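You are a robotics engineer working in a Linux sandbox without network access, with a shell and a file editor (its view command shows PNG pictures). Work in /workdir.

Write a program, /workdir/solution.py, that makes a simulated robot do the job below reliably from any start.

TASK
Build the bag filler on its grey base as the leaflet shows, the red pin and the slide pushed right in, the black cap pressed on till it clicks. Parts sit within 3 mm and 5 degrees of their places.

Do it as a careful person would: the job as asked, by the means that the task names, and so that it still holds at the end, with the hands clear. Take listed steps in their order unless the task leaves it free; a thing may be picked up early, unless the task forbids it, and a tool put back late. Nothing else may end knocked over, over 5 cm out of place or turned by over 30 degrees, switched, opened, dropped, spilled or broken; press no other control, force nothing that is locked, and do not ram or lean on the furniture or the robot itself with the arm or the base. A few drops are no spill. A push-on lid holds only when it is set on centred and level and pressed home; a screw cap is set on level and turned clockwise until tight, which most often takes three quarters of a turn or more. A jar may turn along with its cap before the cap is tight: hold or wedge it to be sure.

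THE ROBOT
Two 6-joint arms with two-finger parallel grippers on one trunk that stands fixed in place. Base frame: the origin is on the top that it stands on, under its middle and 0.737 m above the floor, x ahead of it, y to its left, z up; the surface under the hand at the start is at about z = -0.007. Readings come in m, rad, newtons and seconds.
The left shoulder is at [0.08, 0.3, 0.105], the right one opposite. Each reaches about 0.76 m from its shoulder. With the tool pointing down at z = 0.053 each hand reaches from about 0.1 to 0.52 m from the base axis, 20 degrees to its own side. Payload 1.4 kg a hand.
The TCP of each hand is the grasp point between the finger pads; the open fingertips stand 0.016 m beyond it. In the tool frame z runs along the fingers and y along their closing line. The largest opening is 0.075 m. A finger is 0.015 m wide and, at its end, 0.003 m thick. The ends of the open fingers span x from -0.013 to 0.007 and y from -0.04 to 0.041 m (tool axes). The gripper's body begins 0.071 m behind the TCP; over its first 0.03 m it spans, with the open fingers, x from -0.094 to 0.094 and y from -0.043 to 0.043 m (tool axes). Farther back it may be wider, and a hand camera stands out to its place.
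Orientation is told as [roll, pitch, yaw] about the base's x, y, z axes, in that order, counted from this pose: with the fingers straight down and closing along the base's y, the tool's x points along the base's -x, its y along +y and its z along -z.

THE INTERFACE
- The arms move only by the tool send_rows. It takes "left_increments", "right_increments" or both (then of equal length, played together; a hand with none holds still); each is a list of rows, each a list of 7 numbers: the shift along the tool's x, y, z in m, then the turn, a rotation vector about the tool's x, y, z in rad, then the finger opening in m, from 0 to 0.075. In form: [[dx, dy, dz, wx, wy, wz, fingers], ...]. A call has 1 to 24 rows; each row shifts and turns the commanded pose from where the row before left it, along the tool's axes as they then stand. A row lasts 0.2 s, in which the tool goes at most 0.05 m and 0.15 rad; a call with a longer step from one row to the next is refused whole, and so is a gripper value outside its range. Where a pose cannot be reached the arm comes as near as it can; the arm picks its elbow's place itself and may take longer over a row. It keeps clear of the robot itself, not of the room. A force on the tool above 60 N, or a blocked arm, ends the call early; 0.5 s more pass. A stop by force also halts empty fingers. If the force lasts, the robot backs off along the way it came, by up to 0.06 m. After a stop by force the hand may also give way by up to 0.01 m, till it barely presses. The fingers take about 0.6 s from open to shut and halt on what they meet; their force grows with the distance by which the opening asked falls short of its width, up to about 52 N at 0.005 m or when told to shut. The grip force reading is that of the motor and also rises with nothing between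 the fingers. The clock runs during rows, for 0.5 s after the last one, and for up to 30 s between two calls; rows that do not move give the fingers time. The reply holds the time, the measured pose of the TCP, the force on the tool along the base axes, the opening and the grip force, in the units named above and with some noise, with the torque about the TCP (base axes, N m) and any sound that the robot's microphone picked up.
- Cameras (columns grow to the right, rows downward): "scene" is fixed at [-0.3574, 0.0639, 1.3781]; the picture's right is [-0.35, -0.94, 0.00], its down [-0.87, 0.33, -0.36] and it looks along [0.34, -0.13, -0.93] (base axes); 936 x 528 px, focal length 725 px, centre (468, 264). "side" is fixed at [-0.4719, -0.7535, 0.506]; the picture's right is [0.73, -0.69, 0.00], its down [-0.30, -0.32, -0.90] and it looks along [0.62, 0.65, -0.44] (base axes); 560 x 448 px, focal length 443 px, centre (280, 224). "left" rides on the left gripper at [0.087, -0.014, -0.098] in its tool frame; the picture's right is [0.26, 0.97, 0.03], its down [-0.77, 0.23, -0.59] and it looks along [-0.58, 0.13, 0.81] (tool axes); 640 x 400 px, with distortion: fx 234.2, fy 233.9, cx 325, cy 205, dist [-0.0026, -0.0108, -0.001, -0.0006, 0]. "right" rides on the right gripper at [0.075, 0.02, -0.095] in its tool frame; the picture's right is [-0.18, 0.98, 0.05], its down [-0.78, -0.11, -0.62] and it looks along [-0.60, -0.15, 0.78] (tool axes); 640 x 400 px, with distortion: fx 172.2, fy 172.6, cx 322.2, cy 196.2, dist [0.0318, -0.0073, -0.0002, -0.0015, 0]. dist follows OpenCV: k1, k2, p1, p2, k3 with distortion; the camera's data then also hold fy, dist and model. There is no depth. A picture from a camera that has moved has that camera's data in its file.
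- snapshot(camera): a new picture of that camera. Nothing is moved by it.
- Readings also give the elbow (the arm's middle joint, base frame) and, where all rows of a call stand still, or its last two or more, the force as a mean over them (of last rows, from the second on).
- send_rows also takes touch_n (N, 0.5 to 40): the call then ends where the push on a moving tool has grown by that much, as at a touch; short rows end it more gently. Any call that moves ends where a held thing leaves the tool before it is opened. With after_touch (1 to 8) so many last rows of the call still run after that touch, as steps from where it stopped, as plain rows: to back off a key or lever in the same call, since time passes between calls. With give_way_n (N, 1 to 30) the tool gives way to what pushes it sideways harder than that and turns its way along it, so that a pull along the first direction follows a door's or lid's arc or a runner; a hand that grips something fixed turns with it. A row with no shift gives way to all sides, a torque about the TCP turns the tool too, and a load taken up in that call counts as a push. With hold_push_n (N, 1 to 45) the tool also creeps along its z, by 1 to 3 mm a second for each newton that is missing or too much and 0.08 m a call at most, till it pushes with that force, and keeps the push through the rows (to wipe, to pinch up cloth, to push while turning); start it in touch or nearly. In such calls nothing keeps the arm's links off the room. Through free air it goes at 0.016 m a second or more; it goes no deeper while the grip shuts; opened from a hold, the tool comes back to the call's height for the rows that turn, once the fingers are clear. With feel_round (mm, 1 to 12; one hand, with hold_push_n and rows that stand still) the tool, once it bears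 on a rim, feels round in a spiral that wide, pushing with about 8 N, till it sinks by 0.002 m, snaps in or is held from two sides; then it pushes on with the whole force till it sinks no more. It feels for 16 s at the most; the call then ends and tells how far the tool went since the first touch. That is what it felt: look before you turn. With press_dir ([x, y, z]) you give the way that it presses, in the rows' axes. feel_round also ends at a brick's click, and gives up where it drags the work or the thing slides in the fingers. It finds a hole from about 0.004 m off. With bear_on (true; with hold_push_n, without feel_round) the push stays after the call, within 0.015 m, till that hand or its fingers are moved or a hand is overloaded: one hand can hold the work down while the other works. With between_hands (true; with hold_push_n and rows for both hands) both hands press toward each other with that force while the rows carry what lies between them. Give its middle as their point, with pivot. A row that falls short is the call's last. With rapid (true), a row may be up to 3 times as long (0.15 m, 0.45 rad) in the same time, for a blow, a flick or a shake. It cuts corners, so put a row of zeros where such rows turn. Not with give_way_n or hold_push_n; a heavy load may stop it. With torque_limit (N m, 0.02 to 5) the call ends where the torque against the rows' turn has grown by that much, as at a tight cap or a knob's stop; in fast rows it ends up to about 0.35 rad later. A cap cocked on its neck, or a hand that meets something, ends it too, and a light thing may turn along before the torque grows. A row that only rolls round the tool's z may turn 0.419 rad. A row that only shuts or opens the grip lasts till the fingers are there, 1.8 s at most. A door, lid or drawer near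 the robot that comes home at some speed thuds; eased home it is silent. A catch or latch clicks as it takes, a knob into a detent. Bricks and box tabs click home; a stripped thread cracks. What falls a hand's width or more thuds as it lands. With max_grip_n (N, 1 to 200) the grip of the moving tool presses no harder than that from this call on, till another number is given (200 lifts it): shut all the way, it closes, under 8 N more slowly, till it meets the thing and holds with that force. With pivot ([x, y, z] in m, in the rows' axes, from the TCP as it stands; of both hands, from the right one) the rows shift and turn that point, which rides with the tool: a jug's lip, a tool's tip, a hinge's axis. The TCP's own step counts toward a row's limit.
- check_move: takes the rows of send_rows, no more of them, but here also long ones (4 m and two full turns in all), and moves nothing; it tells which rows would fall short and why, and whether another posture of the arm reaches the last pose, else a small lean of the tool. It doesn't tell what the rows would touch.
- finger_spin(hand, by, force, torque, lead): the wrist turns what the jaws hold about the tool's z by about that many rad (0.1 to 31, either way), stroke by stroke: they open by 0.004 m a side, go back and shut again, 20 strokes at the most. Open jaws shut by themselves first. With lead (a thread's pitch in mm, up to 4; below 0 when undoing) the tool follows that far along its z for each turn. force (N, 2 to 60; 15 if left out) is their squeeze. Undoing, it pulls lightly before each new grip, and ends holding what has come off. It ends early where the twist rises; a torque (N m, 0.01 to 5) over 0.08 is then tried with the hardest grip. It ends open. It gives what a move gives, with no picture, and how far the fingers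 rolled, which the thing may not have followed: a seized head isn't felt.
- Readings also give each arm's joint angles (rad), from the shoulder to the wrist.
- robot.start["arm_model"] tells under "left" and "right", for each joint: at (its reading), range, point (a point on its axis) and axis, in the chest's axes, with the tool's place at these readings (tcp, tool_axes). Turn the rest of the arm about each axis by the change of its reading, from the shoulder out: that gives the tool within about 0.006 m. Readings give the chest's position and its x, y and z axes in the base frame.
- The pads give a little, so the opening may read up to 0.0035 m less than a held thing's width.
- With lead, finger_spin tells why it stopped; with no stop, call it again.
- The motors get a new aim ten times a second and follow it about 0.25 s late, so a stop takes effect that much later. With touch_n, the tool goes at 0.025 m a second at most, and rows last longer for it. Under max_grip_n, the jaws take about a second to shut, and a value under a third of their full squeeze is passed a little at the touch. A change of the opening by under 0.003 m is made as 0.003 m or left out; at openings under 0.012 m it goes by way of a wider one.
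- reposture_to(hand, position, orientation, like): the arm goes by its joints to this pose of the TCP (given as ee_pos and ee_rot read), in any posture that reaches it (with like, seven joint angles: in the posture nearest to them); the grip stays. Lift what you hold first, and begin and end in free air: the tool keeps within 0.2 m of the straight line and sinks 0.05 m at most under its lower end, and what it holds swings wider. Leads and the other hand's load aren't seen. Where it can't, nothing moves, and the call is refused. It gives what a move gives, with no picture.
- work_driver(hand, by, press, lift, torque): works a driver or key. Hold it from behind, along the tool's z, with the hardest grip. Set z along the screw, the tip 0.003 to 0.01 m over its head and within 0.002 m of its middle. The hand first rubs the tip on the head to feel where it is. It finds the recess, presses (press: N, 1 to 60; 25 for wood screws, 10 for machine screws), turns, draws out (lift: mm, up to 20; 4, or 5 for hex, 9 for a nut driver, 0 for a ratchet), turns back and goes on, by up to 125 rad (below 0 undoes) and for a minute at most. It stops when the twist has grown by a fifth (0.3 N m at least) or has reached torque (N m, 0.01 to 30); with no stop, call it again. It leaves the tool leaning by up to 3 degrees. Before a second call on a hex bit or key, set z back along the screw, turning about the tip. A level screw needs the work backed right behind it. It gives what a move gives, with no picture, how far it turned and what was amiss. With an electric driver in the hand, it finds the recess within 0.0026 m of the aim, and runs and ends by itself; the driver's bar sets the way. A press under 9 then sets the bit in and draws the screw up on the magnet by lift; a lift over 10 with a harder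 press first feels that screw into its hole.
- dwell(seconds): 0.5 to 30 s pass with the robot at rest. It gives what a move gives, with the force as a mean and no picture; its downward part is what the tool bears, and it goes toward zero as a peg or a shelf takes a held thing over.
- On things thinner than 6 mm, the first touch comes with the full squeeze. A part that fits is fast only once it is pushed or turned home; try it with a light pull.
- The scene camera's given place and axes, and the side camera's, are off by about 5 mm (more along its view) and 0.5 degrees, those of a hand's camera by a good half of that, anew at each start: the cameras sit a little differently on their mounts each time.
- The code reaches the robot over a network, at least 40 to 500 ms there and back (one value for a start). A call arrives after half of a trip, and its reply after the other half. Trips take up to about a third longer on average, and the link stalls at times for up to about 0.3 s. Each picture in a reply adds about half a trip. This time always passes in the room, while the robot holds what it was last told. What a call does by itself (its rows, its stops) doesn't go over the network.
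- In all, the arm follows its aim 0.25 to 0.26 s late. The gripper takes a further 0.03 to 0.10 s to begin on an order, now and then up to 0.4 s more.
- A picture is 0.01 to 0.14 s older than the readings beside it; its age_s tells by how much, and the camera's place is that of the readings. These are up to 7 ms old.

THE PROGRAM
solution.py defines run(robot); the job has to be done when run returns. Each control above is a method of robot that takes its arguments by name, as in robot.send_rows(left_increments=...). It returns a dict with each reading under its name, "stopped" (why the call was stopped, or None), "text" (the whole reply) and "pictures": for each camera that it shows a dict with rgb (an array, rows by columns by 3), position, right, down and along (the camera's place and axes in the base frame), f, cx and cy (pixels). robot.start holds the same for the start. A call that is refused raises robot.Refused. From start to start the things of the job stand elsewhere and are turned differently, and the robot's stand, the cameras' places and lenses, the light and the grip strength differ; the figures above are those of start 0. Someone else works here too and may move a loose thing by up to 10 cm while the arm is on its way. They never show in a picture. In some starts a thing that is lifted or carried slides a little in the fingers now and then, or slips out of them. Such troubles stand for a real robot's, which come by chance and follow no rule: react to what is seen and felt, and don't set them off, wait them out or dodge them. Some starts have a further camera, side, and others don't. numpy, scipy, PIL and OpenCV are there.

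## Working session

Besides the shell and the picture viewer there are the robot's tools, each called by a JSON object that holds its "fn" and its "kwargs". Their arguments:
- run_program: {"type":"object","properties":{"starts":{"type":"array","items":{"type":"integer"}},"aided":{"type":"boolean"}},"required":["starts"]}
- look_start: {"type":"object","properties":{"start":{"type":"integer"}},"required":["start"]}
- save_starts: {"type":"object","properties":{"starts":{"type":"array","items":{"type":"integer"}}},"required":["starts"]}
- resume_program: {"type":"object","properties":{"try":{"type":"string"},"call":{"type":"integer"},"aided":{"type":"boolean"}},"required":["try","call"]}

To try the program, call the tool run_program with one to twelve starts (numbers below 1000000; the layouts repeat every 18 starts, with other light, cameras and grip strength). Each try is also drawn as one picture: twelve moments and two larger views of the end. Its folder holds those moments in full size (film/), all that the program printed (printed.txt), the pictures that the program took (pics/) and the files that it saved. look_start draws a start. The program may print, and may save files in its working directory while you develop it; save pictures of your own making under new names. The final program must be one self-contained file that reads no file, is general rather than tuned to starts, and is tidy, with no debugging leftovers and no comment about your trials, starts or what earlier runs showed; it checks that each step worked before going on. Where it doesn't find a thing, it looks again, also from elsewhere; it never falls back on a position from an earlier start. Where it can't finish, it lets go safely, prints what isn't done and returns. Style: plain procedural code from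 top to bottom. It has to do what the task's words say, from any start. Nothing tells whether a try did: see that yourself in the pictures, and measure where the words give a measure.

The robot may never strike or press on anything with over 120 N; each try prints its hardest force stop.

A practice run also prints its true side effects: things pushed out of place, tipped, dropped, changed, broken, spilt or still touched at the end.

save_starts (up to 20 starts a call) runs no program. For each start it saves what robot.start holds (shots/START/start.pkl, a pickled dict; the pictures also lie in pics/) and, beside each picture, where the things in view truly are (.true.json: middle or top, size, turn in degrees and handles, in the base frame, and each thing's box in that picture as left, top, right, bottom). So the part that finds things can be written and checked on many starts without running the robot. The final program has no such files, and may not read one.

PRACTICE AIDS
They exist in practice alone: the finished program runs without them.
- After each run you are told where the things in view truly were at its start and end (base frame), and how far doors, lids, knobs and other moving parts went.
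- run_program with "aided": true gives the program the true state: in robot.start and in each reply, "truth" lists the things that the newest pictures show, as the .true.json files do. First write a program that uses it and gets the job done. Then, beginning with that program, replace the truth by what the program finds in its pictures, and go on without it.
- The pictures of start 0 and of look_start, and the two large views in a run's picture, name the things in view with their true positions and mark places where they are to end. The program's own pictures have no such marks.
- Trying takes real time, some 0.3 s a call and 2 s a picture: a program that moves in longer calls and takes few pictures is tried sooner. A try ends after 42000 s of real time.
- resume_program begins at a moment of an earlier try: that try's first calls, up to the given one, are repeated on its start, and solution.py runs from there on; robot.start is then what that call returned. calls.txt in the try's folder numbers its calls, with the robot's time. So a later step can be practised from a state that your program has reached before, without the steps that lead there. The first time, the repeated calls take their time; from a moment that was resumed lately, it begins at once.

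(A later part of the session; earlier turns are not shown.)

```bash
cd /workdir/dev; cat p7_move.py p8_look.py p9_grips.py
```

```text
# ---------------------------------------------------------------- moving

PARKED = np.array([0.0, -0.6, 0.2, 1.4, 0.0, 0.0])
STIFFNESS = np.array([80.0, 80, 80, 10, 10, 10])
USUAL_SAG = np.radians([0, 0.25, -0.4, 0.3, 0, 0])
MOST_SAG = np.radians([0.7, 1.6, 1.8, 3.5, 3, 2.5])


def take_in(world, reply):
    world["reply"] = reply
    for hand in HANDS:
        note_hand(world, hand, read_pose(reply, hand))
        world["opening"][hand] = reply[hand + "_opening"]


def torques_for(hand, joints, point, forces):
    """The joint torques that make a point of the tool press with the forces."""
    links = link_poses(hand, joints)
    points = (links[-1][..., :3, :3] @ point[..., None])[..., 0] + links[-1][..., :3, 3]
    return np.stack([(np.cross(p[..., :3, axis], points - p[..., :3, 3]) * forces).sum(-1) for p, axis in zip(links, AXES)], -1)


def commands_for(world, hand, joints):
    """The joint angles to command for true ones, with the lead that bears the held part."""
    held = held_by(world, hand)
    middle = apply(world["value"][held], BODY[held]["skin"].mean(0)) if held else np.zeros(3)
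    return joints - joint_error(world, hand) + torques_for(hand, joints, middle, UP * WEIGHT.get(held, 0)) / STIFFNESS


def lead(world, hand):
    """How far the command lies beyond the one for the measured joint angles."""
    return joints_for(hand, world["aim"][hand]) - commands_for(world, hand, true_joints(world, hand))


def sag(world, hand):
    """The lead, as far as friction and weight can account for it."""
    return np.clip(np.nan_to_num(lead(world, hand)), -MOST_SAG, MOST_SAG)


def row_lengths(steps):
    return np.maximum(np.linalg.norm(steps[:, :3], axis=1) / 0.045, np.linalg.norm(steps[:, 3:], axis=1) / 0.135)


def send(world, hand, aims, **options):
    """Commands the poses, one a row, with further rows where a step is too long. Gives what was amiss, or None."""
    before = np.concatenate([world["aim"][hand][None], aims[:-1]])
    steps = between(before, aims)
    counts = (row_lengths(steps) / 1.05).astype(int) + 1
    aims = np.concatenate([nudged(pose, step * np.arange(1, count + 1)[:, None] / count)
                           for pose, step, count in zip(before, steps, counts)])
    for first in range(0, len(aims), 24):
        poses = np.concatenate([world["aim"][hand][None], aims[first:first + 24]])
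        rows = np.c_[between(np.eye(4), inv(poses[:-1]) @ poses[1:]), np.full(len(poses) - 1, world["jaws"][hand])]
        reply = world["robot"].send_rows(**{hand + "_increments": rows.tolist()}, **options)
        take_in(world, reply)
        amiss = reply["stopped"] or ("out of reach" if "out of reach" in reply["text"] else None)
        world["aim"][hand] = world["read"][hand] if amiss else poses[-1]
        if amiss:
            return amiss
    return None


def drive(world, hand, legs, ahead, pace=1.0, **options):
    """Plays legs, each a dense list of true joint angles, with the command so much ahead. Rests between legs."""
    aims, last = [], world["aim"][hand]
    for leg in legs:
        poses = np.concatenate([last[None], tool_pose(hand, np.clip(commands_for(world, hand, leg) + ahead, LOWEST, HIGHEST))])
        steps = between(poses[:-1], poses[1:])
        lengths = row_lengths(steps)
        ends = np.cumsum(lengths + 1e-9)
        stops = np.linspace(0, ends[-1], int(ends[-1] / pace) + 2)[1:]
        index = np.minimum(np.searchsorted(ends, stops), len(ends) - 1)
        share = 1 - (ends[index] - stops) / (lengths[index] + 1e-9)
        aims += [last] * bool(aims) + list(nudged(poses[index], steps[index] * share[:, None]))
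        last = aims[-1]
    return send(world, hand, np.array(aims), **options)


def straight(hand, start, end):
    """Joint angles along the straight way between two tool poses."""
    return joints_for(hand, nudged(start, np.linspace(0, 1, 25)[1:, None] * between(start, end)))


def reachable(world, hand, joints, spare=0.0):
    return joint_room(joints - joint_error(world, hand)) > spare


def missed_by(world, hand, pose):
    """How far the hand is from the pose, with a degree counted as a millimetre and a half."""
    miss = between(where(world, hand), pose)
    return np.linalg.norm(miss * [1, 1, 1, 0.085, 0.085, 0.085])


def glide(world, hand, pose, within=1.5 * MM, pace=0.5):
    """Goes straight to the pose, and makes up for the joints' sag until it is there. Tells whether it is."""
    for _ in range(4):
        if missed_by(world, hand, pose) < within:
            break
        leg = straight(hand, where(world, hand), pose)
        if not reachable(world, hand, leg).all() or drive(world, hand, [leg], sag(world, hand), pace):
            return False
    return missed_by(world, hand, pose) < within + 4 * MM


def travel(world, hand, goal, opening=None):
    """Takes the arm round all obstacles to the joint angles. Tells whether it got there."""
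    world["jaws"][hand] = world["jaws"][hand] if opening is None else opening
    for _ in range(3):
        if (np.abs(lead(world, hand)) > MOST_SAG).any():
            world["aim"][hand] = world["read"][hand]
        corners = route(world, hand, goal, world["jaws"][hand])
        if corners is not None:
            legs = [densely(a, b) for a, b in zip(corners, corners[1:])]
            if not drive(world, hand, legs, USUAL_SAG):
                return True
    return False


def park(world, hand):
    return np.abs(true_joints(world, hand) - PARKED).max() < 0.2 or travel(world, hand, PARKED)


def set_jaws(world, hand, opening, **options):
    world["jaws"][hand] = opening
    send(world, hand, world["aim"][hand][None], **options)


SHAKE = np.radians([0.4, 0.8, -0.8, 0.8, -0.5, 0.5])
FADING = np.array([1.6, 1.3, 1.1, 0.9, 0.7, 0.5, 0.3, 0])


def exert(world, hand, poses, ahead, forces=np.zeros(3), point=np.zeros(3), shake=0.0):
    """Commands true tool poses, one a row, with the lead that makes a point of the tool press with the forces.

    A shake, given row by row, keeps the joints from sticking. Gives what was amiss, or None."""
    joints = joints_for(hand, np.array(poses))
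    if np.isnan(joints).any():
        return "out of reach"
    shakes = (shake * (-1.0) ** np.arange(len(poses)))[:, None] * SHAKE
    commands = commands_for(world, hand, joints) + ahead + torques_for(hand, joints, point, forces) / STIFFNESS + shakes
    return send(world, hand, tool_pose(hand, np.clip(commands, LOWEST, HIGHEST)))


def steady(world, hand, pose):
    """Brings the hand finely to the pose. Tells whether it is there."""
    if not glide(world, hand, pose, 3 * MM):
        return False
    for _ in range(3):
        exert(world, hand, [pose] * len(FADING), sag(world, hand), shake=FADING)
        if missed_by(world, hand, pose) < 0.7 * MM:
            break
    return missed_by(world, hand, pose) < 2.5 * MM


# ---------------------------------------------------------------- looking

def see(world, camera):
    view = {**view_of(world["robot"].snapshot(camera=camera)["pictures"][camera]), "camera": camera + " camera"}
    if camera in HANDS:
        note_hand(world, camera, view["pose"] @ inv(world["mount"][camera]))
    return view


def unsure(world, name, slack, moved=np.zeros(3), about=None):
    """A copy of the world in which the thing has moved so far along its parent's axes, give or take the slack."""
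    value = {**world["value"], name: shift(moved) @ world["value"][name]}
    changed = {**world, "value": value, "cov": world["cov"].copy()}
    doubt(changed, name, slack, about)
    return changed


def recognise(world, views, names, others=()):
    """Corrects the beliefs by the pictures if they show these things about where they should be. Tells whether.

    The others are worlds in which something has moved; one of them wins where it fits clearly better."""
    results = []
    for fitted in [world, *others]:
        matches = []
        for view in views:
            match, after = fit(fitted, view, shapes_of(names))
            matches.append(max(match, 0.3))
            fitted = after if match >= 0.4 else fitted
        results.append((max(matches) >= 0.48, np.mean(matches) - 0.05 * bool(results), fitted))
    seen, _, fitted = max(results, key=lambda result: result[:2])
    if seen:
        world.update(fitted)
    return seen


def see_work(world, view):
    """Finds what is built so far, which may have been shifted. Tells whether the picture shows it."""
    return recognise(world, [view], world["built"], [unsure(world, "base", spread(7, 7, 0, 0, 0, 3))])


def viewpoint(world, hand, points, sides, far, avoid):
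    """Joint angles from which the camera sees the points well, from about so far off toward one of the sides.

    Gives their cost too, which is inf where there are none."""
    dice, target, count = world["dice"], points.mean(0), 6000
    joints = dice.uniform([0, 0, 0, 0.1, -1.3, -1.7], [0, 0, 0, 1.9, 1.3, 1.7], (count, 6))
    joints[:, 0] = np.arctan2(*(target - shoulder(hand))[1::-1])
    axes, mount = tool_pose(hand, joints)[:, :3, :3], world["value"][hand + " camera"]
    rays = axes @ mount[:3, :3] @ unit(np.array([0, -0.3, 1]))
    spans = far * np.exp(dice.uniform(-0.15, 1.0, count))
    joints = joints_for(hand, pose_of(axes, target - rays * spans[:, None] - axes @ mount[:3, 3]))
    costs = (8 * (1 - (-rays @ unit(np.array(sides, float)).T).max(1)) + 3 * np.abs(np.log(spans / far))
             + 0.12 * np.abs(joints - true_joints(world, hand)).sum(1))
    order = np.flatnonzero(reachable(world, hand, joints, 0.08))
    order, best = order[np.argsort(costs[order])], []
    things = surroundings(world) + other_arm(world, hand)
    while len(order) and len(best) < 30:
        some, order = order[:200], order[200:]
        best += list(some[room(hand, joints[some], carried_by(world, hand, 0.075), things + avoid) > 0.025][:40])
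    for i in best:
        tool = tool_pose(hand, joints[i])
        eye = (tool @ mount)[:3, 3]
        costs[i] += 5 * (1 - unhidden(eye, points + 0.02 * unit(eye - points), things + gripper(tool, 0.075)).mean())
    return min([(costs[i], joints[i]) for i in best], key=lambda pair: pair[0], default=(np.inf, None))


def outline_of(world, name):
    return apply(where(world, name), thinned(BODY[name]["skin"], BODY[name]["radius"] / 2))


def look_at(world, hands, points, sides, far, avoid=()):
    """A picture of the points by whichever of the hands can take it best, or None."""
    options = [(*viewpoint(world, hand, points, sides, far, list(avoid)), hand) for hand in hands]
    for cost, joints, hand in sorted(options, key=lambda option: option[0]):
        if np.isfinite(cost) and travel(world, hand, joints, 0.075):
            return see(world, hand)
    return None


# ---------------------------------------------------------------- where each part goes and how it may be held

def about_z(count):
    return turn(2, np.arange(count) * 2 * np.pi / count)


def grips(point, heading, width, most, cost=0.0, best=0, frame=np.eye(4)):
    """Ways to pinch a point (mm), closing along a heading in the frame's xy plane, tilted by up to most degrees."""
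    level = shift(np.array(point) * MM) @ frame @ turn(2, np.radians(heading - 90)) @ turn(1, np.pi)
    return [{"pose": level @ turn(2, flip) @ turn(1, np.radians(tilt)) @ shift(0, 0, -depth * MM), "width": width * MM,
             "opening": min(75, width + spare) * MM, "cost": cost + extra + ((abs(tilt) - best) / 45) ** 2}
            for flip in (0, np.pi) for tilt in range(-most, most + 1, 8)
            for depth, spare, extra in ((8, 22, 0), (8, 13, 0.2), (11, 10, 0.7))]


def place(parent, origin, depth, symmetry, holds, axes=np.eye(4), way=UP, tip=0, lean=0, reach=0,
          sides=((1, 1, 0), (1, -1, 0), (-1, 1, 0), (-1, -1, 0)), push=((0, 0, 0), DOWN, 0), short=0):
    """A part's pose on its parent and how it gets there; mm, degrees and newtons.

    It comes in against the way, over the depth. Its leading end lies at the height tip and enters leaning toward one
    of the sides, where its edge has that reach (below 0 for a sleeve). It is let go so much short of its place and
    then pushed home: at a point, in a direction and with a force."""
    return {"parent": parent, "pose": shift(np.array(origin) * MM) @ axes, "depth": depth * MM, "way": np.array(way),
            "turns": about_z(symmetry), "grips": sum(holds, []), "tip": UP * tip * MM, "lean": np.radians(lean),
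            "reach": reach * MM, "sides": unit(np.array(sides, float)), "button": np.array(push[0]) * MM,
            "push": np.array(push[1], float), "force": push[2], "short": shift(-np.array(push[1]) * short * MM)}


PARTS = {
    "dish": place("base", (20, -42, 12), 3.3, 2, [grips((x, 0, 15), 90, 56, 48, abs(x) / 40) for x in (0, -22, 22)]
                  + [grips((44.5, 0, 15), 0, 1, 48, 1.2), grips((0, 27.5, 15), 90, 1, 48, 1.2)], lean=4, reach=48),
    "column": place("base", (-55, 35, 12), 48, 2,
                    [grips((0, 0, 132), heading, 20, 80, best=25) for heading in (0, 90)]
                    + [grips((0, 0, 80), heading, 20, 96, 0.3, best=60) for heading in (0, 90)], lean=6, reach=14),
    "pin": place("base", (-55, 3.7, 34), 19, 36,
                 [grips((0, 0, z), 0, 18, 72, cost, 25, turn(0, np.pi / 2)) for z, cost in ((6, 0), (3, 0.2))],
                 turn(0, -np.pi / 2), (0, -1, 0), tip=54, push=((0, 0, 0), UP, 5), short=20),
    "head": place("column", (0, 0, 85), 51, 1,
                  [grips((0, 0, 62), 0, 30.8, 48), grips((0, 0, 48), 90, 30.8, 56, 0.5)]
                  + [grips((46.5, y, 45), 0, 7.7, 48, 1.5) for y in (-27, 27)] + [grips((104.2, -20, 45), 0, 7.7, 48, 2)],
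                  tip=22.2, lean=6, reach=-14),
    "cap": place("column", (0, 0, 158), 10, 24, [grips((0, 0, 12), 90, 28, 48)], lean=6, reach=-6,
                 push=((0, 0, 14), DOWN, 48)),
    "spout": place("head", (75.3, -77.2, -27), 34, 24, [grips((0, 0, 46), 90, 54, 56)], lean=3, reach=16),
    "slide": place("head", (75.3, 0.6, 31.8), 20.7, 1, [grips((0, -51, 33), 90, 11, 48), grips((0, -51, 33), 0, 26.6, 48, 0.5)],
                   lean=4, reach=24, sides=((1, 0, 0), (-1, 0, 0)), push=((0, -57, 25), (0, 1, 0), 3), short=5),
    "cover": place("head", (75.3, 0, 52.5), 11.5, 2, [grips((0, 0, 17.5), heading, 47.2, 48) for heading in range(0, 180, 20)]),
    "hopper": place("cover", (0, 0, 5.1), 17, 24, [grips((46.6, 0, 76), 0, 3, 56)], lean=3, reach=20),
    "lid": place("hopper", (0, 0, 78), 6, 24, [grips((0, 0, 22), 90, 20, 48)], lean=2, reach=43),
}
BACK = shift(0, 0, -0.045)
HOVER = 0.02


def goal_of(world, name):
    """Where the part belongs; a parent that is not built yet counts as built."""
    parent = PARTS[name]["parent"]
    below = where(world, parent) if parent in world["built"] else goal_of(world, parent)
    return below @ PARTS[name]["pose"]


def way_out(world, name):
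    return where(world, "base")[:3, :3] @ PARTS[name]["way"]


def usable_grips(world, name):
    """The part's grips in which nothing but the pads touches it."""
    def clear(grip):
        carried = hand_balls(world, "left", grip["width"] + 5 * MM)
        return gaps([(BODY[name], np.eye(4))], apply(grip["pose"], carried[:, :3]), carried[:, 3]) > 0.3 * MM
    return [grip for grip in PARTS[name]["grips"] if clear(grip)]


def site(world, hand, name, holds, poses, lift, margin=0.08):
    """What it costs to hold the part in each grip at each pose, and to move it by the lift from there.

    Gives the costs by pose, grip and symmetric turn, as far as reach goes, and the tool poses."""
    tools = poses[:, None, None] @ PARTS[name]["turns"] @ np.array([grip["pose"] for grip in holds])[:, None]
    joints = joints_for(hand, np.array([tools, tools @ BACK, shift(lift) @ tools])) - joint_error(world, hand)
    spare = joint_room(joints).min(0)
    strain = np.nan_to_num(joints[0] / [4, 3, 9, 9, 1.5, 3.5]) ** 2
    costs = np.where(spare > margin, strain.sum(-1) + 3 * np.maximum(0.25 - spare, 0), np.inf)
    return {"costs": costs, "tools": tools, "poses": poses, "lift": lift, "checked": np.zeros(costs.shape, bool)}


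def cramped(world, hand, name, grip, pose, tool, lift, things, margin=1 * MM):
    """The added cost of working there between the things: none where there is ample room, inf where none."""
    stages = np.array([tool, tool @ shift(0, 0, -0.015), tool @ BACK, shift(lift) @ tool])
    carried = hand_balls(world, hand, grip["opening"])
    free = room(hand, joints_for(hand, stages), np.vstack([carried, hand_balls(world, hand, grip["width"])]), things)
    beside = gaps([(BODY[name], pose)], apply(stages[:3], carried[:, :3]), carried[:, 3]).min()
    raised = gaps([thing for thing in things if thing[0] is not TABLE], apply(stages[3], carried[:, :3]), carried[:, 3])
    if min(free.min(), beside) < margin:
        return np.inf
    return (max(0.0, 1 - min(raised, free[1]) / 0.012) ** 2 + max(0.0, 1 - beside / 0.006) ** 2
            + 1.5 * max(0.0, 1 - free.min() / 0.005) ** 2)


def free_spots(world, name):
    """Upright poses of the part on free table between the arms, at all turns that differ."""
    body, things = BODY[name], surroundings(world, [name])[:-1]
    spots = np.array([(x, y, 0) for x in np.arange(0.14, 0.47, 0.03) for y in np.arange(-0.21, 0.52, 0.03)])
    spots = spots[spots[:, 1] > min(pose[1, 3] for _, pose in placed(world))]
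    turns = turn(2, np.arange(0, 359 / len(PARTS[name]["turns"]), 30) * np.pi / 180)
    poses = (where(world, "table") @ shift(spots)[:, None] @ turns @ shift(-body["middle"] * [1, 1, 0])).reshape(-1, 4, 4)
    footprint = np.vstack([body["skin"], body["skin"] * [1, 1, 0], body["skin"] * [0.5, 0.5, 0]])
    poses = poses[gaps(things, apply(poses, thinned(footprint, 0.015)), 0.0) > 0.025]
    return poses[world["dice"].permutation(len(poses))[:160]]


def plan_carry(world, name, barred=()):
    """The best way to take the part to its place, or to a spot from which a new grip can take it there.

    Gives the hand, the grip, the symmetric turn of the part that goes with it, and the spot if there is one."""
    holds, things = usable_grips(world, name), surroundings(world, [name])
    prices = np.array([grip["cost"] for grip in holds])
    entry = goal_of(world, name) @ PARTS[name]["short"]
    stops = {"here": (where(world, name)[None], UP * 0.05), "spot": (free_spots(world, name), UP * 0.04),
             "there": (entry[None], way_out(world, name) * (PARTS[name]["depth"] + HOVER))}
    sites = {(hand, key): site(world, hand, name, holds, *stop) for hand in HANDS for key, stop in stops.items()}
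    hands = list(HANDS)
    for _ in range(4000):
        cost = {key: np.array([sites[hand, key]["costs"].min(2) for hand in hands]) for key in stops}
        direct = cost["here"] + 1.5 * (cost["there"] + prices)
        first, second = cost["here"] + cost["spot"] + prices, cost["spot"] + 1.5 * (cost["there"] + prices)
        by_spot = first.min((0, 2)) + second.min((0, 2)) + 3
        if direct.min() <= by_spot.min(initial=np.inf):
            h, _, g = np.unravel_index(direct.argmin(), direct.shape)
            total, visits = direct.min(), [(h, "there", 0, g), (h, "here", 0, g)]
        else:
            spot = by_spot.argmin()
            (h, g), (h2, g2) = (np.unravel_index(c[:, spot].argmin(), c[:, spot].shape) for c in (first, second))
            total, visits = by_spot.min(), [(h2, "there", 0, g2), (h, "here", 0, g), (h2, "spot", spot, g2), (h, "spot", spot, g)]
        if not np.isfinite(total):
            return None
        for visit_hand, key, p, visit_grip in visits:
            at = sites[hands[visit_hand], key]
            index = p, visit_grip, at["costs"][p, visit_grip].argmin()
            if not at["checked"][index]:
                at["checked"][index] = True
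                at["costs"][index] += cramped(world, hands[visit_hand], name, holds[visit_grip], at["poses"][p],
                                              at["tools"][index], at["lift"], things)
                break
        else:
            twist = PARTS[name]["turns"][sites[hands[h], "here"]["costs"][0, g].argmin()]
            return {"hand": hands[h], "grip": holds[g], "cost": total, "twist": twist,
                    "spot": None if len(visits) == 2 else stops["spot"][0][spot]}
    return None


def destination(world, name, plan, poses, lift):
    """The best of the poses for letting go of the part as it is now held, or None. Turns the part's frame to suit."""
    hand, grip, things = plan["hand"], {**plan["grip"], "pose": inv(world["value"][name])}, surroundings(world)
    at = site(world, hand, name, [grip], poses, lift, 0.02)
    for _ in range(300):
        index = np.unravel_index(at["costs"].argmin(), at["costs"].shape)
        if not np.isfinite(at["costs"][index]):
            break
        if at["checked"][index]:
            world["value"][name] = world["value"][name] @ inv(PARTS[name]["turns"][index[2]])
            return poses[index[0]]
        at["checked"][index] = True
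        at["costs"][index] += cramped(world, hand, name, grip, poses[index[0]], at["tools"][index], lift, things, -1.5 * MM)
    return None
```

```bash
cd /workdir/dev; cat p11_steps.py; cat harness.py m4.py build.py
```

```text
# ---------------------------------------------------------------- taking and setting down

PADS = np.array([0, 0, 0.008])


def rest_on(world, name, parent, pose, deviations):
    """Makes the thing ride on the parent, and takes in that it lies in this pose there, within the deviations."""
    attach(world, name, parent)
    learn(world, name, np.eye(6), between(world["value"][name], pose), deviations)


def squeeze(world, hand, name, grip):
    """Shuts the fingers on the part, which centres it between them. Tells whether they hold it."""
    set_jaws(world, hand, 0.0)
    if not -4 * MM < world["opening"][hand] - grip["width"] < 3 * MM:
        return False
    attach(world, name, hand)
    doubt(world, name, spread(0.7, 3, 0.7, 4, 1.5, 4), PADS)
    held = world["value"][name]
    grip_now = held @ grip["pose"]
    rows = np.array([np.r_[0, 1, 0, np.cross(PADS - held[:3, 3], (0, 1, 0))], np.eye(6)[3], np.eye(6)[5]])
    learn(world, name, rows, np.array([-apply(grip_now, PADS)[1], -grip_now[2, 1], grip_now[0, 1]]), [0.4 * MM, 0.015, 0.015])
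    return True


def see_held(world, views, name):
    """Finds how the part lies between the fingers, where it may have slid. Tells whether the pictures show it."""
    fall = DOWN @ where(world, world["parent"][name])[:3, :3] * [1, 0, 1]
    doubt(world, name, spread(0.7, 0.15, 0.7, 0.4, 2, 0.4), PADS)
    slid = [unsure(world, name, spread(3.5, 0.3, 3.5, 1, 7, 1), far * MM * fall, PADS) for far in (2, 14, 27)]
    return recognise(world, views, [name], slid)


def soundly_held(world, name, plan):
    """Whether both pads still bear on the part."""
    pads = np.array([(0, side * plan["grip"]["width"] / 2, 0.009) for side in FINGER])
    return (abs(world["opening"][plan["hand"]] - plan["grip"]["width"]) < 4 * MM
            and distance(BODY[name], apply(inv(world["value"][name]), pads)).max() < 3 * MM)


def let_go(world, hand, opening, parent="table"):
    """Eases the arm, opens the hand and draws it back."""
    name = held_by(world, hand)
    send(world, hand, np.array([world["read"][hand]] * 2))
    if name:
        attach(world, name, parent)
        doubt(world, name, spread(1, 1, 1, 1.5, 1.5, 1.5))
    set_jaws(world, hand, opening)
    glide(world, hand, where(world, hand) @ BACK, 0.012, 0.4)


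def pick(world, name, plan):
    """Takes the part as planned and lifts it. Tells whether the hand has it."""
    hand, grip = plan["hand"], plan["grip"]
    world["value"][name] = world["value"][name] @ plan["twist"]
    if not travel(world, hand, joints_for(hand, where(world, name) @ grip["pose"] @ BACK), grip["opening"]):
        return False
    for back in (0.045, 0.022):
        glide(world, hand, where(world, name) @ grip["pose"] @ shift(0, 0, -back), 4 * MM)
        if not recognise(world, [see(world, hand)], [name]):
            return False
    if not glide(world, hand, where(world, name) @ grip["pose"], pace=0.3) or not squeeze(world, hand, name, grip):
        let_go(world, hand, grip["opening"])
        return False
    glide(world, hand, shift(0, 0, 0.05) @ where(world, hand), 8 * MM, 0.3)
    return see_held(world, [see(world, hand)], name)


def bring(world, name, hand, pose):
    """Carries the part to the pose, and looks on the way whether it has slid. Tells whether it is there."""
    for raised in (0.13, 0):
        joints = joints_for(hand, pose @ inv(world["value"][name])) - [0, raised, 0, 0, 0, 0]
        if not reachable(world, hand, joints) or not travel(world, hand, joints):
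            return False
        if raised and not see_held(world, [see(world, hand)], name):
            return False
    return True


def set_down(world, name, plan):
    """Stands the held part on the planned spot, or else on another. Tells whether it did."""
    hand, lift = plan["hand"], UP * 0.04
    spot = None if plan["spot"] is None else destination(world, name, plan, plan["spot"][None], lift)
    spot = destination(world, name, plan, free_spots(world, name), lift) if spot is None else spot
    if spot is None or not bring(world, name, hand, shift(0.7 * lift) @ spot):
        return False
    tool = spot @ inv(world["value"][name])
    steady(world, hand, shift(0, 0, 0.01) @ tool)
    exert(world, hand, [shift(0, 0, z * MM) @ tool for z in np.linspace(9, -4, 8)], sag(world, hand), shake=FADING / 2)
    let_go(world, hand, plan["grip"]["opening"])
    return True


# ---------------------------------------------------------------- putting a part in its place

def tool_for(world, name, gap):
    """The tool pose that holds the part so far out from where it is to be let go."""
    return shift(way_out(world, name) * gap) @ goal_of(world, name) @ PARTS[name]["short"] @ inv(world["value"][name])


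def gap_left(world, name):
    """How far the part's leading end is still out from where it is to be let go."""
    tips = [apply(pose, PARTS[name]["tip"]) for pose in (where(world, name), goal_of(world, name) @ PARTS[name]["short"])]
    return (tips[0] - tips[1]) @ way_out(world, name)


def sight(world, name, plan):
    """Looks at the held part and at its place with both hands' cameras. Tells whether the part is seen."""
    hand, part = plan["hand"], PARTS[name]
    glide(world, hand, tool_for(world, name, part["depth"] + 0.7 * HOVER), 3 * MM)
    views = [see(world, hand)]
    see_work(world, views[0])
    mouth = apply(goal_of(world, name) @ part["short"], part["tip"]) + way_out(world, name) * part["depth"]
    points = mouth + np.outer([-0.005, 0.015], way_out(world, name))
    across = unit(np.cross(where(world, hand + " camera")[:3, 3] - mouth, UP))
    seated = tool_for(world, name, 0)
    avoid = (gripper(seated, 0.075) + gripper(seated @ BACK, 0.075) + [(BODY[name], goal_of(world, name))]
             + [(CAMERA, pose @ world["mount"][hand]) for pose in (seated, seated @ BACK)])
    view = look_at(world, [OTHER[hand]], points, [across + 0.4 * UP, -across + 0.4 * UP], 0.15, avoid)
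    if view and see_work(world, view):
        views.insert(0, view)
    return see_held(world, views, name)


def insert(world, hand, name, attempt):
    """Enters one edge of the leaning part, draws it against the wall, rights it and works it in. Tells whether it is."""
    part, way = PARTS[name], way_out(world, name)
    mouth = shift(way * part["depth"]) @ goal_of(world, name) @ part["short"] @ shift(part["tip"])
    grip = world["value"][name] @ shift(part["tip"])
    sides = part["sides"] @ where(world, "base")[:3, :3].T * np.sign(part["reach"])
    toward = sides[np.argsort(sides @ (mouth[:3, 3] - shoulder(hand)))[attempt % len(sides)]]
    axis, offset = np.cross(way, toward) * np.sign(part["reach"]) * part["lean"], part["lean"] * 0.033

    def poses(start, end, count):
        """From one to another height, shift toward the wall and share of the lean."""
        return [nudged(mouth, np.r_[way * up + toward * aside, axis * lean]) @ inv(grip)
                for up, aside, lean in np.linspace(start, end, count)]

    def height():
        return gap_left(world, name) - part["depth"]

    above = abs(part["reach"]) * part["lean"] + 4 * MM
    if not steady(world, hand, poses((above, -offset, 1), (0, 0, 0), 1)[0]):
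        log(" unsteady", off_goal(world, name))
        return False
    ahead = sag(world, hand)
    log(" hover", off_goal(world, name))
    down, drag, point, rising = -2.5 * way, 0.6 * toward, grip[:3, 3], np.linspace(0, 1, 8)[:, None]
    exert(world, hand, poses((above, -offset, 1), (-4 * MM, -offset, 1), 10), ahead, shake=0.8)
    log(" touch", off_goal(world, name))
    if part["lean"]:
        level = height()
        exert(world, hand, poses((level - 2 * MM, -offset, 1), (level - MM, MM, 1), 8), ahead, (0.6 * down + drag) * rising, point, 0.8)
        log(" drag ", off_goal(world, name))
        level = height()
        exert(world, hand, poses((level - MM, MM, 1), (level - 2 * MM, 0.5 * MM, -0.15), 12), ahead, 0.8 * down + drag, point, 0.8)
        log(" erect", off_goal(world, name))
    for force in (0.4, 1, 2, 4):
        level = height()
        end = max(level - 0.03 if level < -3 * MM else level - 6 * MM, -part["depth"] - MM)
        exert(world, hand, poses((level - MM, 0, 0), (end, 0, 0), 12), ahead, force * down, point, 0.8)
        log(" push ", off_goal(world, name), world["reply"][hand + "_wrist_force"])
        if height() < 1 * MM - part["depth"] or (level - height() < 1 * MM and level > -3 * MM):
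            break
    exert(world, hand, [where(world, hand)] * 6, ahead, 0.4 * down, point, FADING[2:] / 2)
    log(" relax", off_goal(world, name))
    return gap_left(world, name) < min(5 * MM, 0.6 * part["depth"])


def misfit(world, name):
    """How far the part's worst corner is from its place along the way in, and how far its leading end is to the side."""
    part, pose, goal, way = PARTS[name], where(world, name), goal_of(world, name), way_out(world, name)
    nearest = part["turns"][np.einsum("nij,ij->n", goal @ part["turns"], pose).argmax()]
    corners = BODY[name]["corners"]
    along = np.abs((apply(pose, corners) - apply(goal @ nearest, corners)) @ way).max()
    return along, np.linalg.norm(np.cross(apply(pose, part["tip"]) - apply(goal, part["tip"]), way))


def inspect(world, name, hands):
    """Looks at the part that was let go with the hands' cameras, from where they are. Tells whether it is seen."""
    doubt(world, "base", spread(0.7, 0.7, 0, 0, 0, 0.3))
    views = [view for view in [see(world, hand) for hand in hands] if see_work(world, view)]
    return bool(views) and recognise(world, views, [name], [unsure(world, name, spread(4, 4, 4, 6, 6, 6))])


def plan_press(world, hand, name):
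    """The cost of the best way for the shut fingertips to push the part home, the tool's axes and the touching point."""
    part, dice, count = PARTS[name], world["dice"], 6000
    start, end = apply(where(world, name), part["button"]), apply(goal_of(world, name), part["button"])
    direction = goal_of(world, name)[:3, :3] @ part["push"]
    joints = dice.uniform([0, 0, 0, 0.1, -1.3, -1.8], [0, 0, 0, 2.4, 1.3, 1.8], (count, 6))
    joints[:, 0] = np.arctan2(*(end - shoulder(hand))[1::-1])
    axes = tool_pose(hand, joints)[:, :3, :3]
    inward = direction @ axes
    tips = (np.tanh(inward * [5, 5, 0]) * [6, 2.5, 0] + [0, 0, 16]) * MM
    stages = np.array([pose_of(axes, point - (axes @ tips[..., None])[..., 0]) for point in (end, start - 0.025 * direction)])
    joints = joints_for(hand, stages)
    leads = torques_for(hand, np.nan_to_num(joints[0]), tips, part["force"] * direction) / STIFFNESS
    spare = joint_room(np.array([joints[0], joints[1], joints[0] + leads]) - joint_error(world, hand)).min(0)
    costs = (2 * (1 - inward[:, 2]) + 4 * np.abs(leads[:, 3:]).sum(1) + 3 * np.maximum(0.25 - spare, 0)
             + ((joints[0] / [4, 3, 9, 9, 2.5, 3.5]) ** 2).sum(1))
    best = np.flatnonzero((spare > 0.06) & (inward[:, 2] > 0.3))
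    best = best[np.argsort(costs[best])][:600]
    if not len(best):
        return np.inf, None, None
    carried = hand_balls(world, hand, 0.0)
    free = np.minimum(*[room(hand, stage[best], carried, surroundings(world, [name])) for stage in joints])
    beside = gaps([(BODY[name], goal_of(world, name))], apply(stages[0, best], carried[carried[:, 2] < 0.005, :3]), 0.0)
    costs = np.where(np.minimum(free, beside) > 2 * MM, costs[best] + 2 * np.maximum(1 - free / 0.012, 0) ** 2, np.inf)
    return costs.min(), axes[best[costs.argmin()]], tips[best[costs.argmin()]]


def press(world, name):
    """Pushes the part home with the shut fingertips, harder and harder. Tells whether it clicked."""
    part = PARTS[name]
    (cost, axes, tip), hand = min([(plan_press(world, hand, name), hand) for hand in HANDS], key=lambda pair: pair[0][0])
    if not np.isfinite(cost):
        return False
    direction = goal_of(world, name)[:3, :3] @ part["push"]

    def touching(pose, gap):
        return pose_of(axes, apply(pose, part["button"]) - axes @ tip - gap * direction)

    if not park(world, OTHER[hand]) or not travel(world, hand, joints_for(hand, touching(where(world, name), 0.025)), 0.0):
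        return False
    glide(world, hand, touching(where(world, name), 0.015), 4 * MM)
    views = [see(world, hand)]
    see_work(world, views[0])
    recognise(world, views, [name])
    start, end = touching(where(world, name), 0.005), touching(goal_of(world, name), 0)
    steady(world, hand, start)
    ahead = sag(world, hand)
    log(" press", hand, cost, direction @ axes, between(end, where(world, hand)) * U)
    exert(world, hand, nudged(start, np.linspace(0, 1, 12)[:, None] * between(start, end)), ahead, shake=0.8)
    before, clicked = 0, False
    for force in np.linspace(0, part["force"], int(part["force"] / 9) + 2)[1:]:
        log("   ", before, between(end, where(world, hand)) * U, world["reply"][hand + "_wrist_force"])
        amiss = exert(world, hand, [end] * 6, ahead, direction * np.linspace(before, force, 6)[:, None], tip, 0.5)
        before, clicked = force, "click" in world["reply"]["text"]
        if amiss or clicked:
            break
    log("   ", before, between(end, where(world, hand)) * U, world["reply"][hand + "_wrist_force"])
    if not amiss:
        exert(world, hand, [end] * 6, ahead, direction * np.linspace(before, 0, 6)[:, None], tip)
    glide(world, hand, touching(goal_of(world, name), 0.03), 8 * MM)
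    believe(world, name, part["parent"], part["pose"], spread(1, 1, 1, 1, 1, 1) + np.r_[np.abs(part["pose"][:3, :3] @ part["push"]) * 2 * MM, 0, 0, 0])
    return clicked


def assemble(world, name):
    """One try at taking the part nearer to its place. Tells whether it is there."""
    part = PARTS[name]
    view = look_at(world, HANDS, outline_of(world, name), [(0, 0, 1), (-1, 0, 1)], 0.2)
    if not view or not recognise(world, [view], [name], [unsure(world, name, spread(5, 5, 1, 1, 1, 5))]):
        return False
    plan = plan_carry(world, name)
    if not plan:
        return False
    hand = plan["hand"]
    log(name, hand, "cost", plan["cost"], "spot", plan["spot"] is not None, "grip", inv(plan["grip"]["pose"])[:3, 3] * 1e3, plan["grip"]["pose"][:3, 2], plan["grip"]["pose"][:3, 1])
    if not park(world, OTHER[hand]) or not pick(world, name, plan):
        log("pick failed", world["opening"])
        if held_by(world, hand):
            raise SystemError("held")
        return False
    log("picked", world["opening"][hand] * 1e3)
    entry, lift = goal_of(world, name) @ part["short"], way_out(world, name) * (part["depth"] + HOVER)
    if plan["spot"] is not None or not soundly_held(world, name, plan) or destination(world, name, plan, entry[None], lift) is None:
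        log("set down", soundly_held(world, name, plan), set_down(world, name, plan))
        return False
    if not bring(world, name, hand, shift(lift) @ entry):
        raise SystemError("travel")
    for attempt in range(5):
        sight(world, name, plan)
        if insert(world, hand, name, attempt):
            break
    else:
        raise SystemError("no entry")
    let_go(world, hand, plan["grip"]["opening"], part["parent"])
    inspect(world, name, [OTHER[hand], hand])
    log("let go", off_goal(world, name), np.array(misfit(world, name)) * 1e3)
    if part["force"]:
        log("clicked", press(world, name))
        inspect(world, name, HANDS)
        log("pressed", off_goal(world, name), np.array(misfit(world, name)) * 1e3)
    rest_on(world, name, part["parent"], part["pose"], spread(1, 1, 0.5, 0.7, 0.7, 1))
    return True
# ======================================================== DEV HARNESS
import pickle as _pk, time as _time, base64 as _b64, zlib as _zl, sys as _sys
np.set_printoptions(linewidth=220, formatter={'float': lambda x: f'{x:.1f}'})
U = np.array([1e3] * 3 + [57.3] * 3)
TRUE={'base':'filler base','dish':'spill dish','column':'filler column','pin':'red locking pin','head':'filler head','cap':'column cap','spout':'bag spout','slide':'portion slide','cover':'slide cover','hopper':'cracker hopper','lid':'hopper lid','board':'filler parts board','leaflet':'filler leaflet'}
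DEV = {"calls": 0, "log": [], "fits": [], "pics": 0, "truth": {}, "file": None, "t0": _time.time()}
def log(*a):
    if DEV["file"] is None: DEV["file"] = open("log.txt", "w")
    print(f'[{DEV["calls"]}]', *a, file=DEV["file"], flush=True)
class Logged:
    def __init__(s, robot): s.robot, s.start, s.Refused = robot, robot.start, robot.Refused
    def __getattr__(s, name):
        def call(**kw):
            r = getattr(s.robot, name)(**kw); DEV["calls"] += 1
            if name == "snapshot": DEV["pics"] += 1
            if r.get("truth"):
                ts = r["truth"]["things"] if isinstance(r["truth"], dict) else r["truth"]
                if name == "snapshot": DEV["truth"] = {n: t for t in ts for n, k in TRUE.items() if k == t["name"]}
            extra = [l for l in r["text"].split("\n") if l.strip() and "joints allow" not in l and not l.startswith(("left_", "right_", "clock", "chest", "stops so far"))] if name != "snapshot" else []
            if extra and not DEV.get("quiet"): log("   ", name, {k: v for k, v in kw.items() if "increments" not in k}, " | ".join(extra)[:400])
            DEV["log"].append((DEV["calls"], name, kw, {k: v for k, v in r.items() if k != "pictures"}))
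            return r
        return call
def bare(world): return {k: v for k, v in world.items() if k != "robot"}
def checkpoint(world, label):
    _pk.dump(bare(world), open(f'cp_{DEV["calls"]:04d}_{label}.pkl', "wb")); log("== checkpoint", label, f'{_time.time() - DEV["t0"]:.0f}s')
def restored(robot):
    world = _pk.loads(_zl.decompress(_b64.b64decode(RESUME[1]))); world["robot"] = robot; DEV["calls"] = RESUME[0]; return world
def true_pose(n, t):
    R = turn(2, np.radians(t['yaw']))
    if n == 'pin': R = R @ turn(0, -np.pi / 2)
    return shift(t['centre']) @ R @ shift(-BODY[n]['middle'])
def off_truth(world, n):
    t = DEV["truth"].get(n)
    if t is None or n not in world["value"]: return ""
    p = where(world, n); yaw = np.degrees(np.arctan2(p[1, 0], p[0, 0]))
    return f'err {(apply(p, BODY[n]["middle"]) - t["centre"]) * 1e3} yaw {(yaw - t["yaw"] + 45) % 90 - 45:.1f} tilt {np.degrees(np.arccos(np.clip(p[2, 2], -1, 1))):.1f}/{t["tilt"]}'
_see, _fit = see, fit
def see(world, camera):
    view = _see(world, camera); view["id"] = DEV["calls"]
    if not DEV.get("nopics"):
        _pk.dump({**view, "rgb": view["rgb"].astype("u1"), "tone": None}, open(f'view_{view["id"]:04d}.pkl', "wb"))
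    return view
_rec = recognise
def small(w): return {k: (dict(w[k]) if isinstance(w[k], dict) else w[k].astype("f4") if k == "cov" else w[k]) for k in ("value", "parent", "read", "opening", "mount", "cov")}
def fit(world, view, shapes):
    match, fitted = _fit(world, view, shapes); DEV.setdefault("m", []).append(match); return match, fitted
def recognise(world, views, names, others=(), **kw):
    before = small(world); was = where(world, names[0]); DEV["m"] = []; ok = _rec(world, views, names, others, **kw)
    if not DEV.get("mute"):
        with open("fits.pkl", "ab") as f:
            for v in views: _pk.dump((v.get("id"), names, max(DEV["m"]), before, {k: v for k, v in small(world).items() if k != "cov"}, DEV["truth"]), f)
        ms = " ".join("/".join(f"{m * 100:.0f}" for m in DEV["m"][i:i + len(views)]) for i in range(0, len(DEV["m"]), len(views)))
        if not (DEV.get("brief") and ok and names[0] == "base"): log(" see", ",".join(v["camera"][0] + str(v.get("id")) for v in views), names[0] + "+" * (len(names) - 1), ms, "moved" if ok else "NOT SEEN", between(was, where(world, names[0])) * U, off_truth(world, names[0]))
    return ok
def finish():
    _pk.dump(DEV["log"], open("log.pkl", "wb")); log("end", f'{_time.time() - DEV["t0"]:.0f}s', DEV["pics"], "pics")
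def from_truth(world):
    ts = world["robot"].start["truth"]; ts = ts["things"] if isinstance(ts, dict) else ts
    T = {n: t for t in ts for n, k in TRUE.items() if k == t["name"]}; T = {**KNOWN, **T}
    z = T["base"]["foot_top_z"][0]; d = spread(5, 5, .3, .2, .2, 2)
    for n, t in T.items():
        p = shift(0, 0, -z) @ true_pose(n, t)
        if n in ("board", "leaflet") or abs(p[2, 3]) < 0.002: p[2, 3] = 0
        believe(world, n, "table", nudged(p, world["dice"].normal(0, 1, 6) * spread(3, 3, 0, 0, 0, 1)), d)
def state(w,h,label,ref=None):
    r=w['reply']; log(label,'pos',between(ref,w['read'][h])*U if ref is not None else '', 'lead',np.degrees(lead(w,h)),'F',np.array(r.get(h+'_mean force',r[h+'_wrist_force'])))
def off_goal(w,n):
    g=goal_of(w,n); b=where(w,'base')[:3,:3]; d=between(g,where(w,n)); return np.r_[d[:3]@b,d[3:]@b]*U
def calibrate(w):
    for h in HANDS: fit_fingers(w,{**view_of(w['robot'].start['pictures'][h]),'camera':h+' camera'},h)
    for h in HANDS: park(w,h)
    for h in HANDS:
        for side in ((0,HANDS[h],1.5),(-1,0,0.8),(0,0,1)):
            v=look_at(w,[h],outline_of(w,'base'),[side],0.24); recognise(w,[v],['base'])
        log(h,np.degrees(w['value'][h+' error']),w['value']['table'][2,3]*1e3)
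        park(w,h)
def run(robot):
    robot = Logged(robot)
    try:
        if RESUME: w = restored(robot)
        else:
            w = new_world(robot); from_truth(w); calibrate(w); checkpoint(w, 'cal')
        for n in PARTS:
            if n in w['built']: continue
            for k in range(4):
                if assemble(w, n): break
            else: break
            w['built'].append(n); checkpoint(w, n)
        for h in HANDS: park(w, h)
    except Exception:
        import traceback; log(traceback.format_exc())
    finish()
"""build.py MAIN [start=N] [resume=path] -> /workdir/solution.py ; MAIN 'final' gives the clean file"""
import sys,pickle,zlib,base64,json,glob,re
os_=dict(a.split('=') for a in sys.argv[2:]); D='/workdir/dev/'
src=''.join(open(D+f+'.py').read() for f in open(D+'order.txt').read().split()).rstrip()+'\n'
if sys.argv[1]!='final':
    src+='\n'+open(D+'harness.py').read()
    K={}
    if 'start' in os_:
        sys.path.insert(0,D); import lib
        for k in lib.STARTS:
            if k%18==int(os_['start'])%18: K={**lib.truth(k),**K}
        K.update(lib.truth(int(os_['start'])))
    src+=f'KNOWN={K!r}\n'
    if 'resume' in os_:
        f=glob.glob(os_['resume'])[0]; n=int(re.search(r'cp_(\d+)',f).group(1)); print('resume call',n,f)
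        src+=f"RESUME=({n},{base64.b64encode(zlib.compress(open(f,'rb').read()))!r})\n"
    else: src+='RESUME=None\n'
    src+=open(D+sys.argv[1]+'.py').read()
compile(src,'solution.py','exec'); open('/workdir/solution.py','w').write(src)
```

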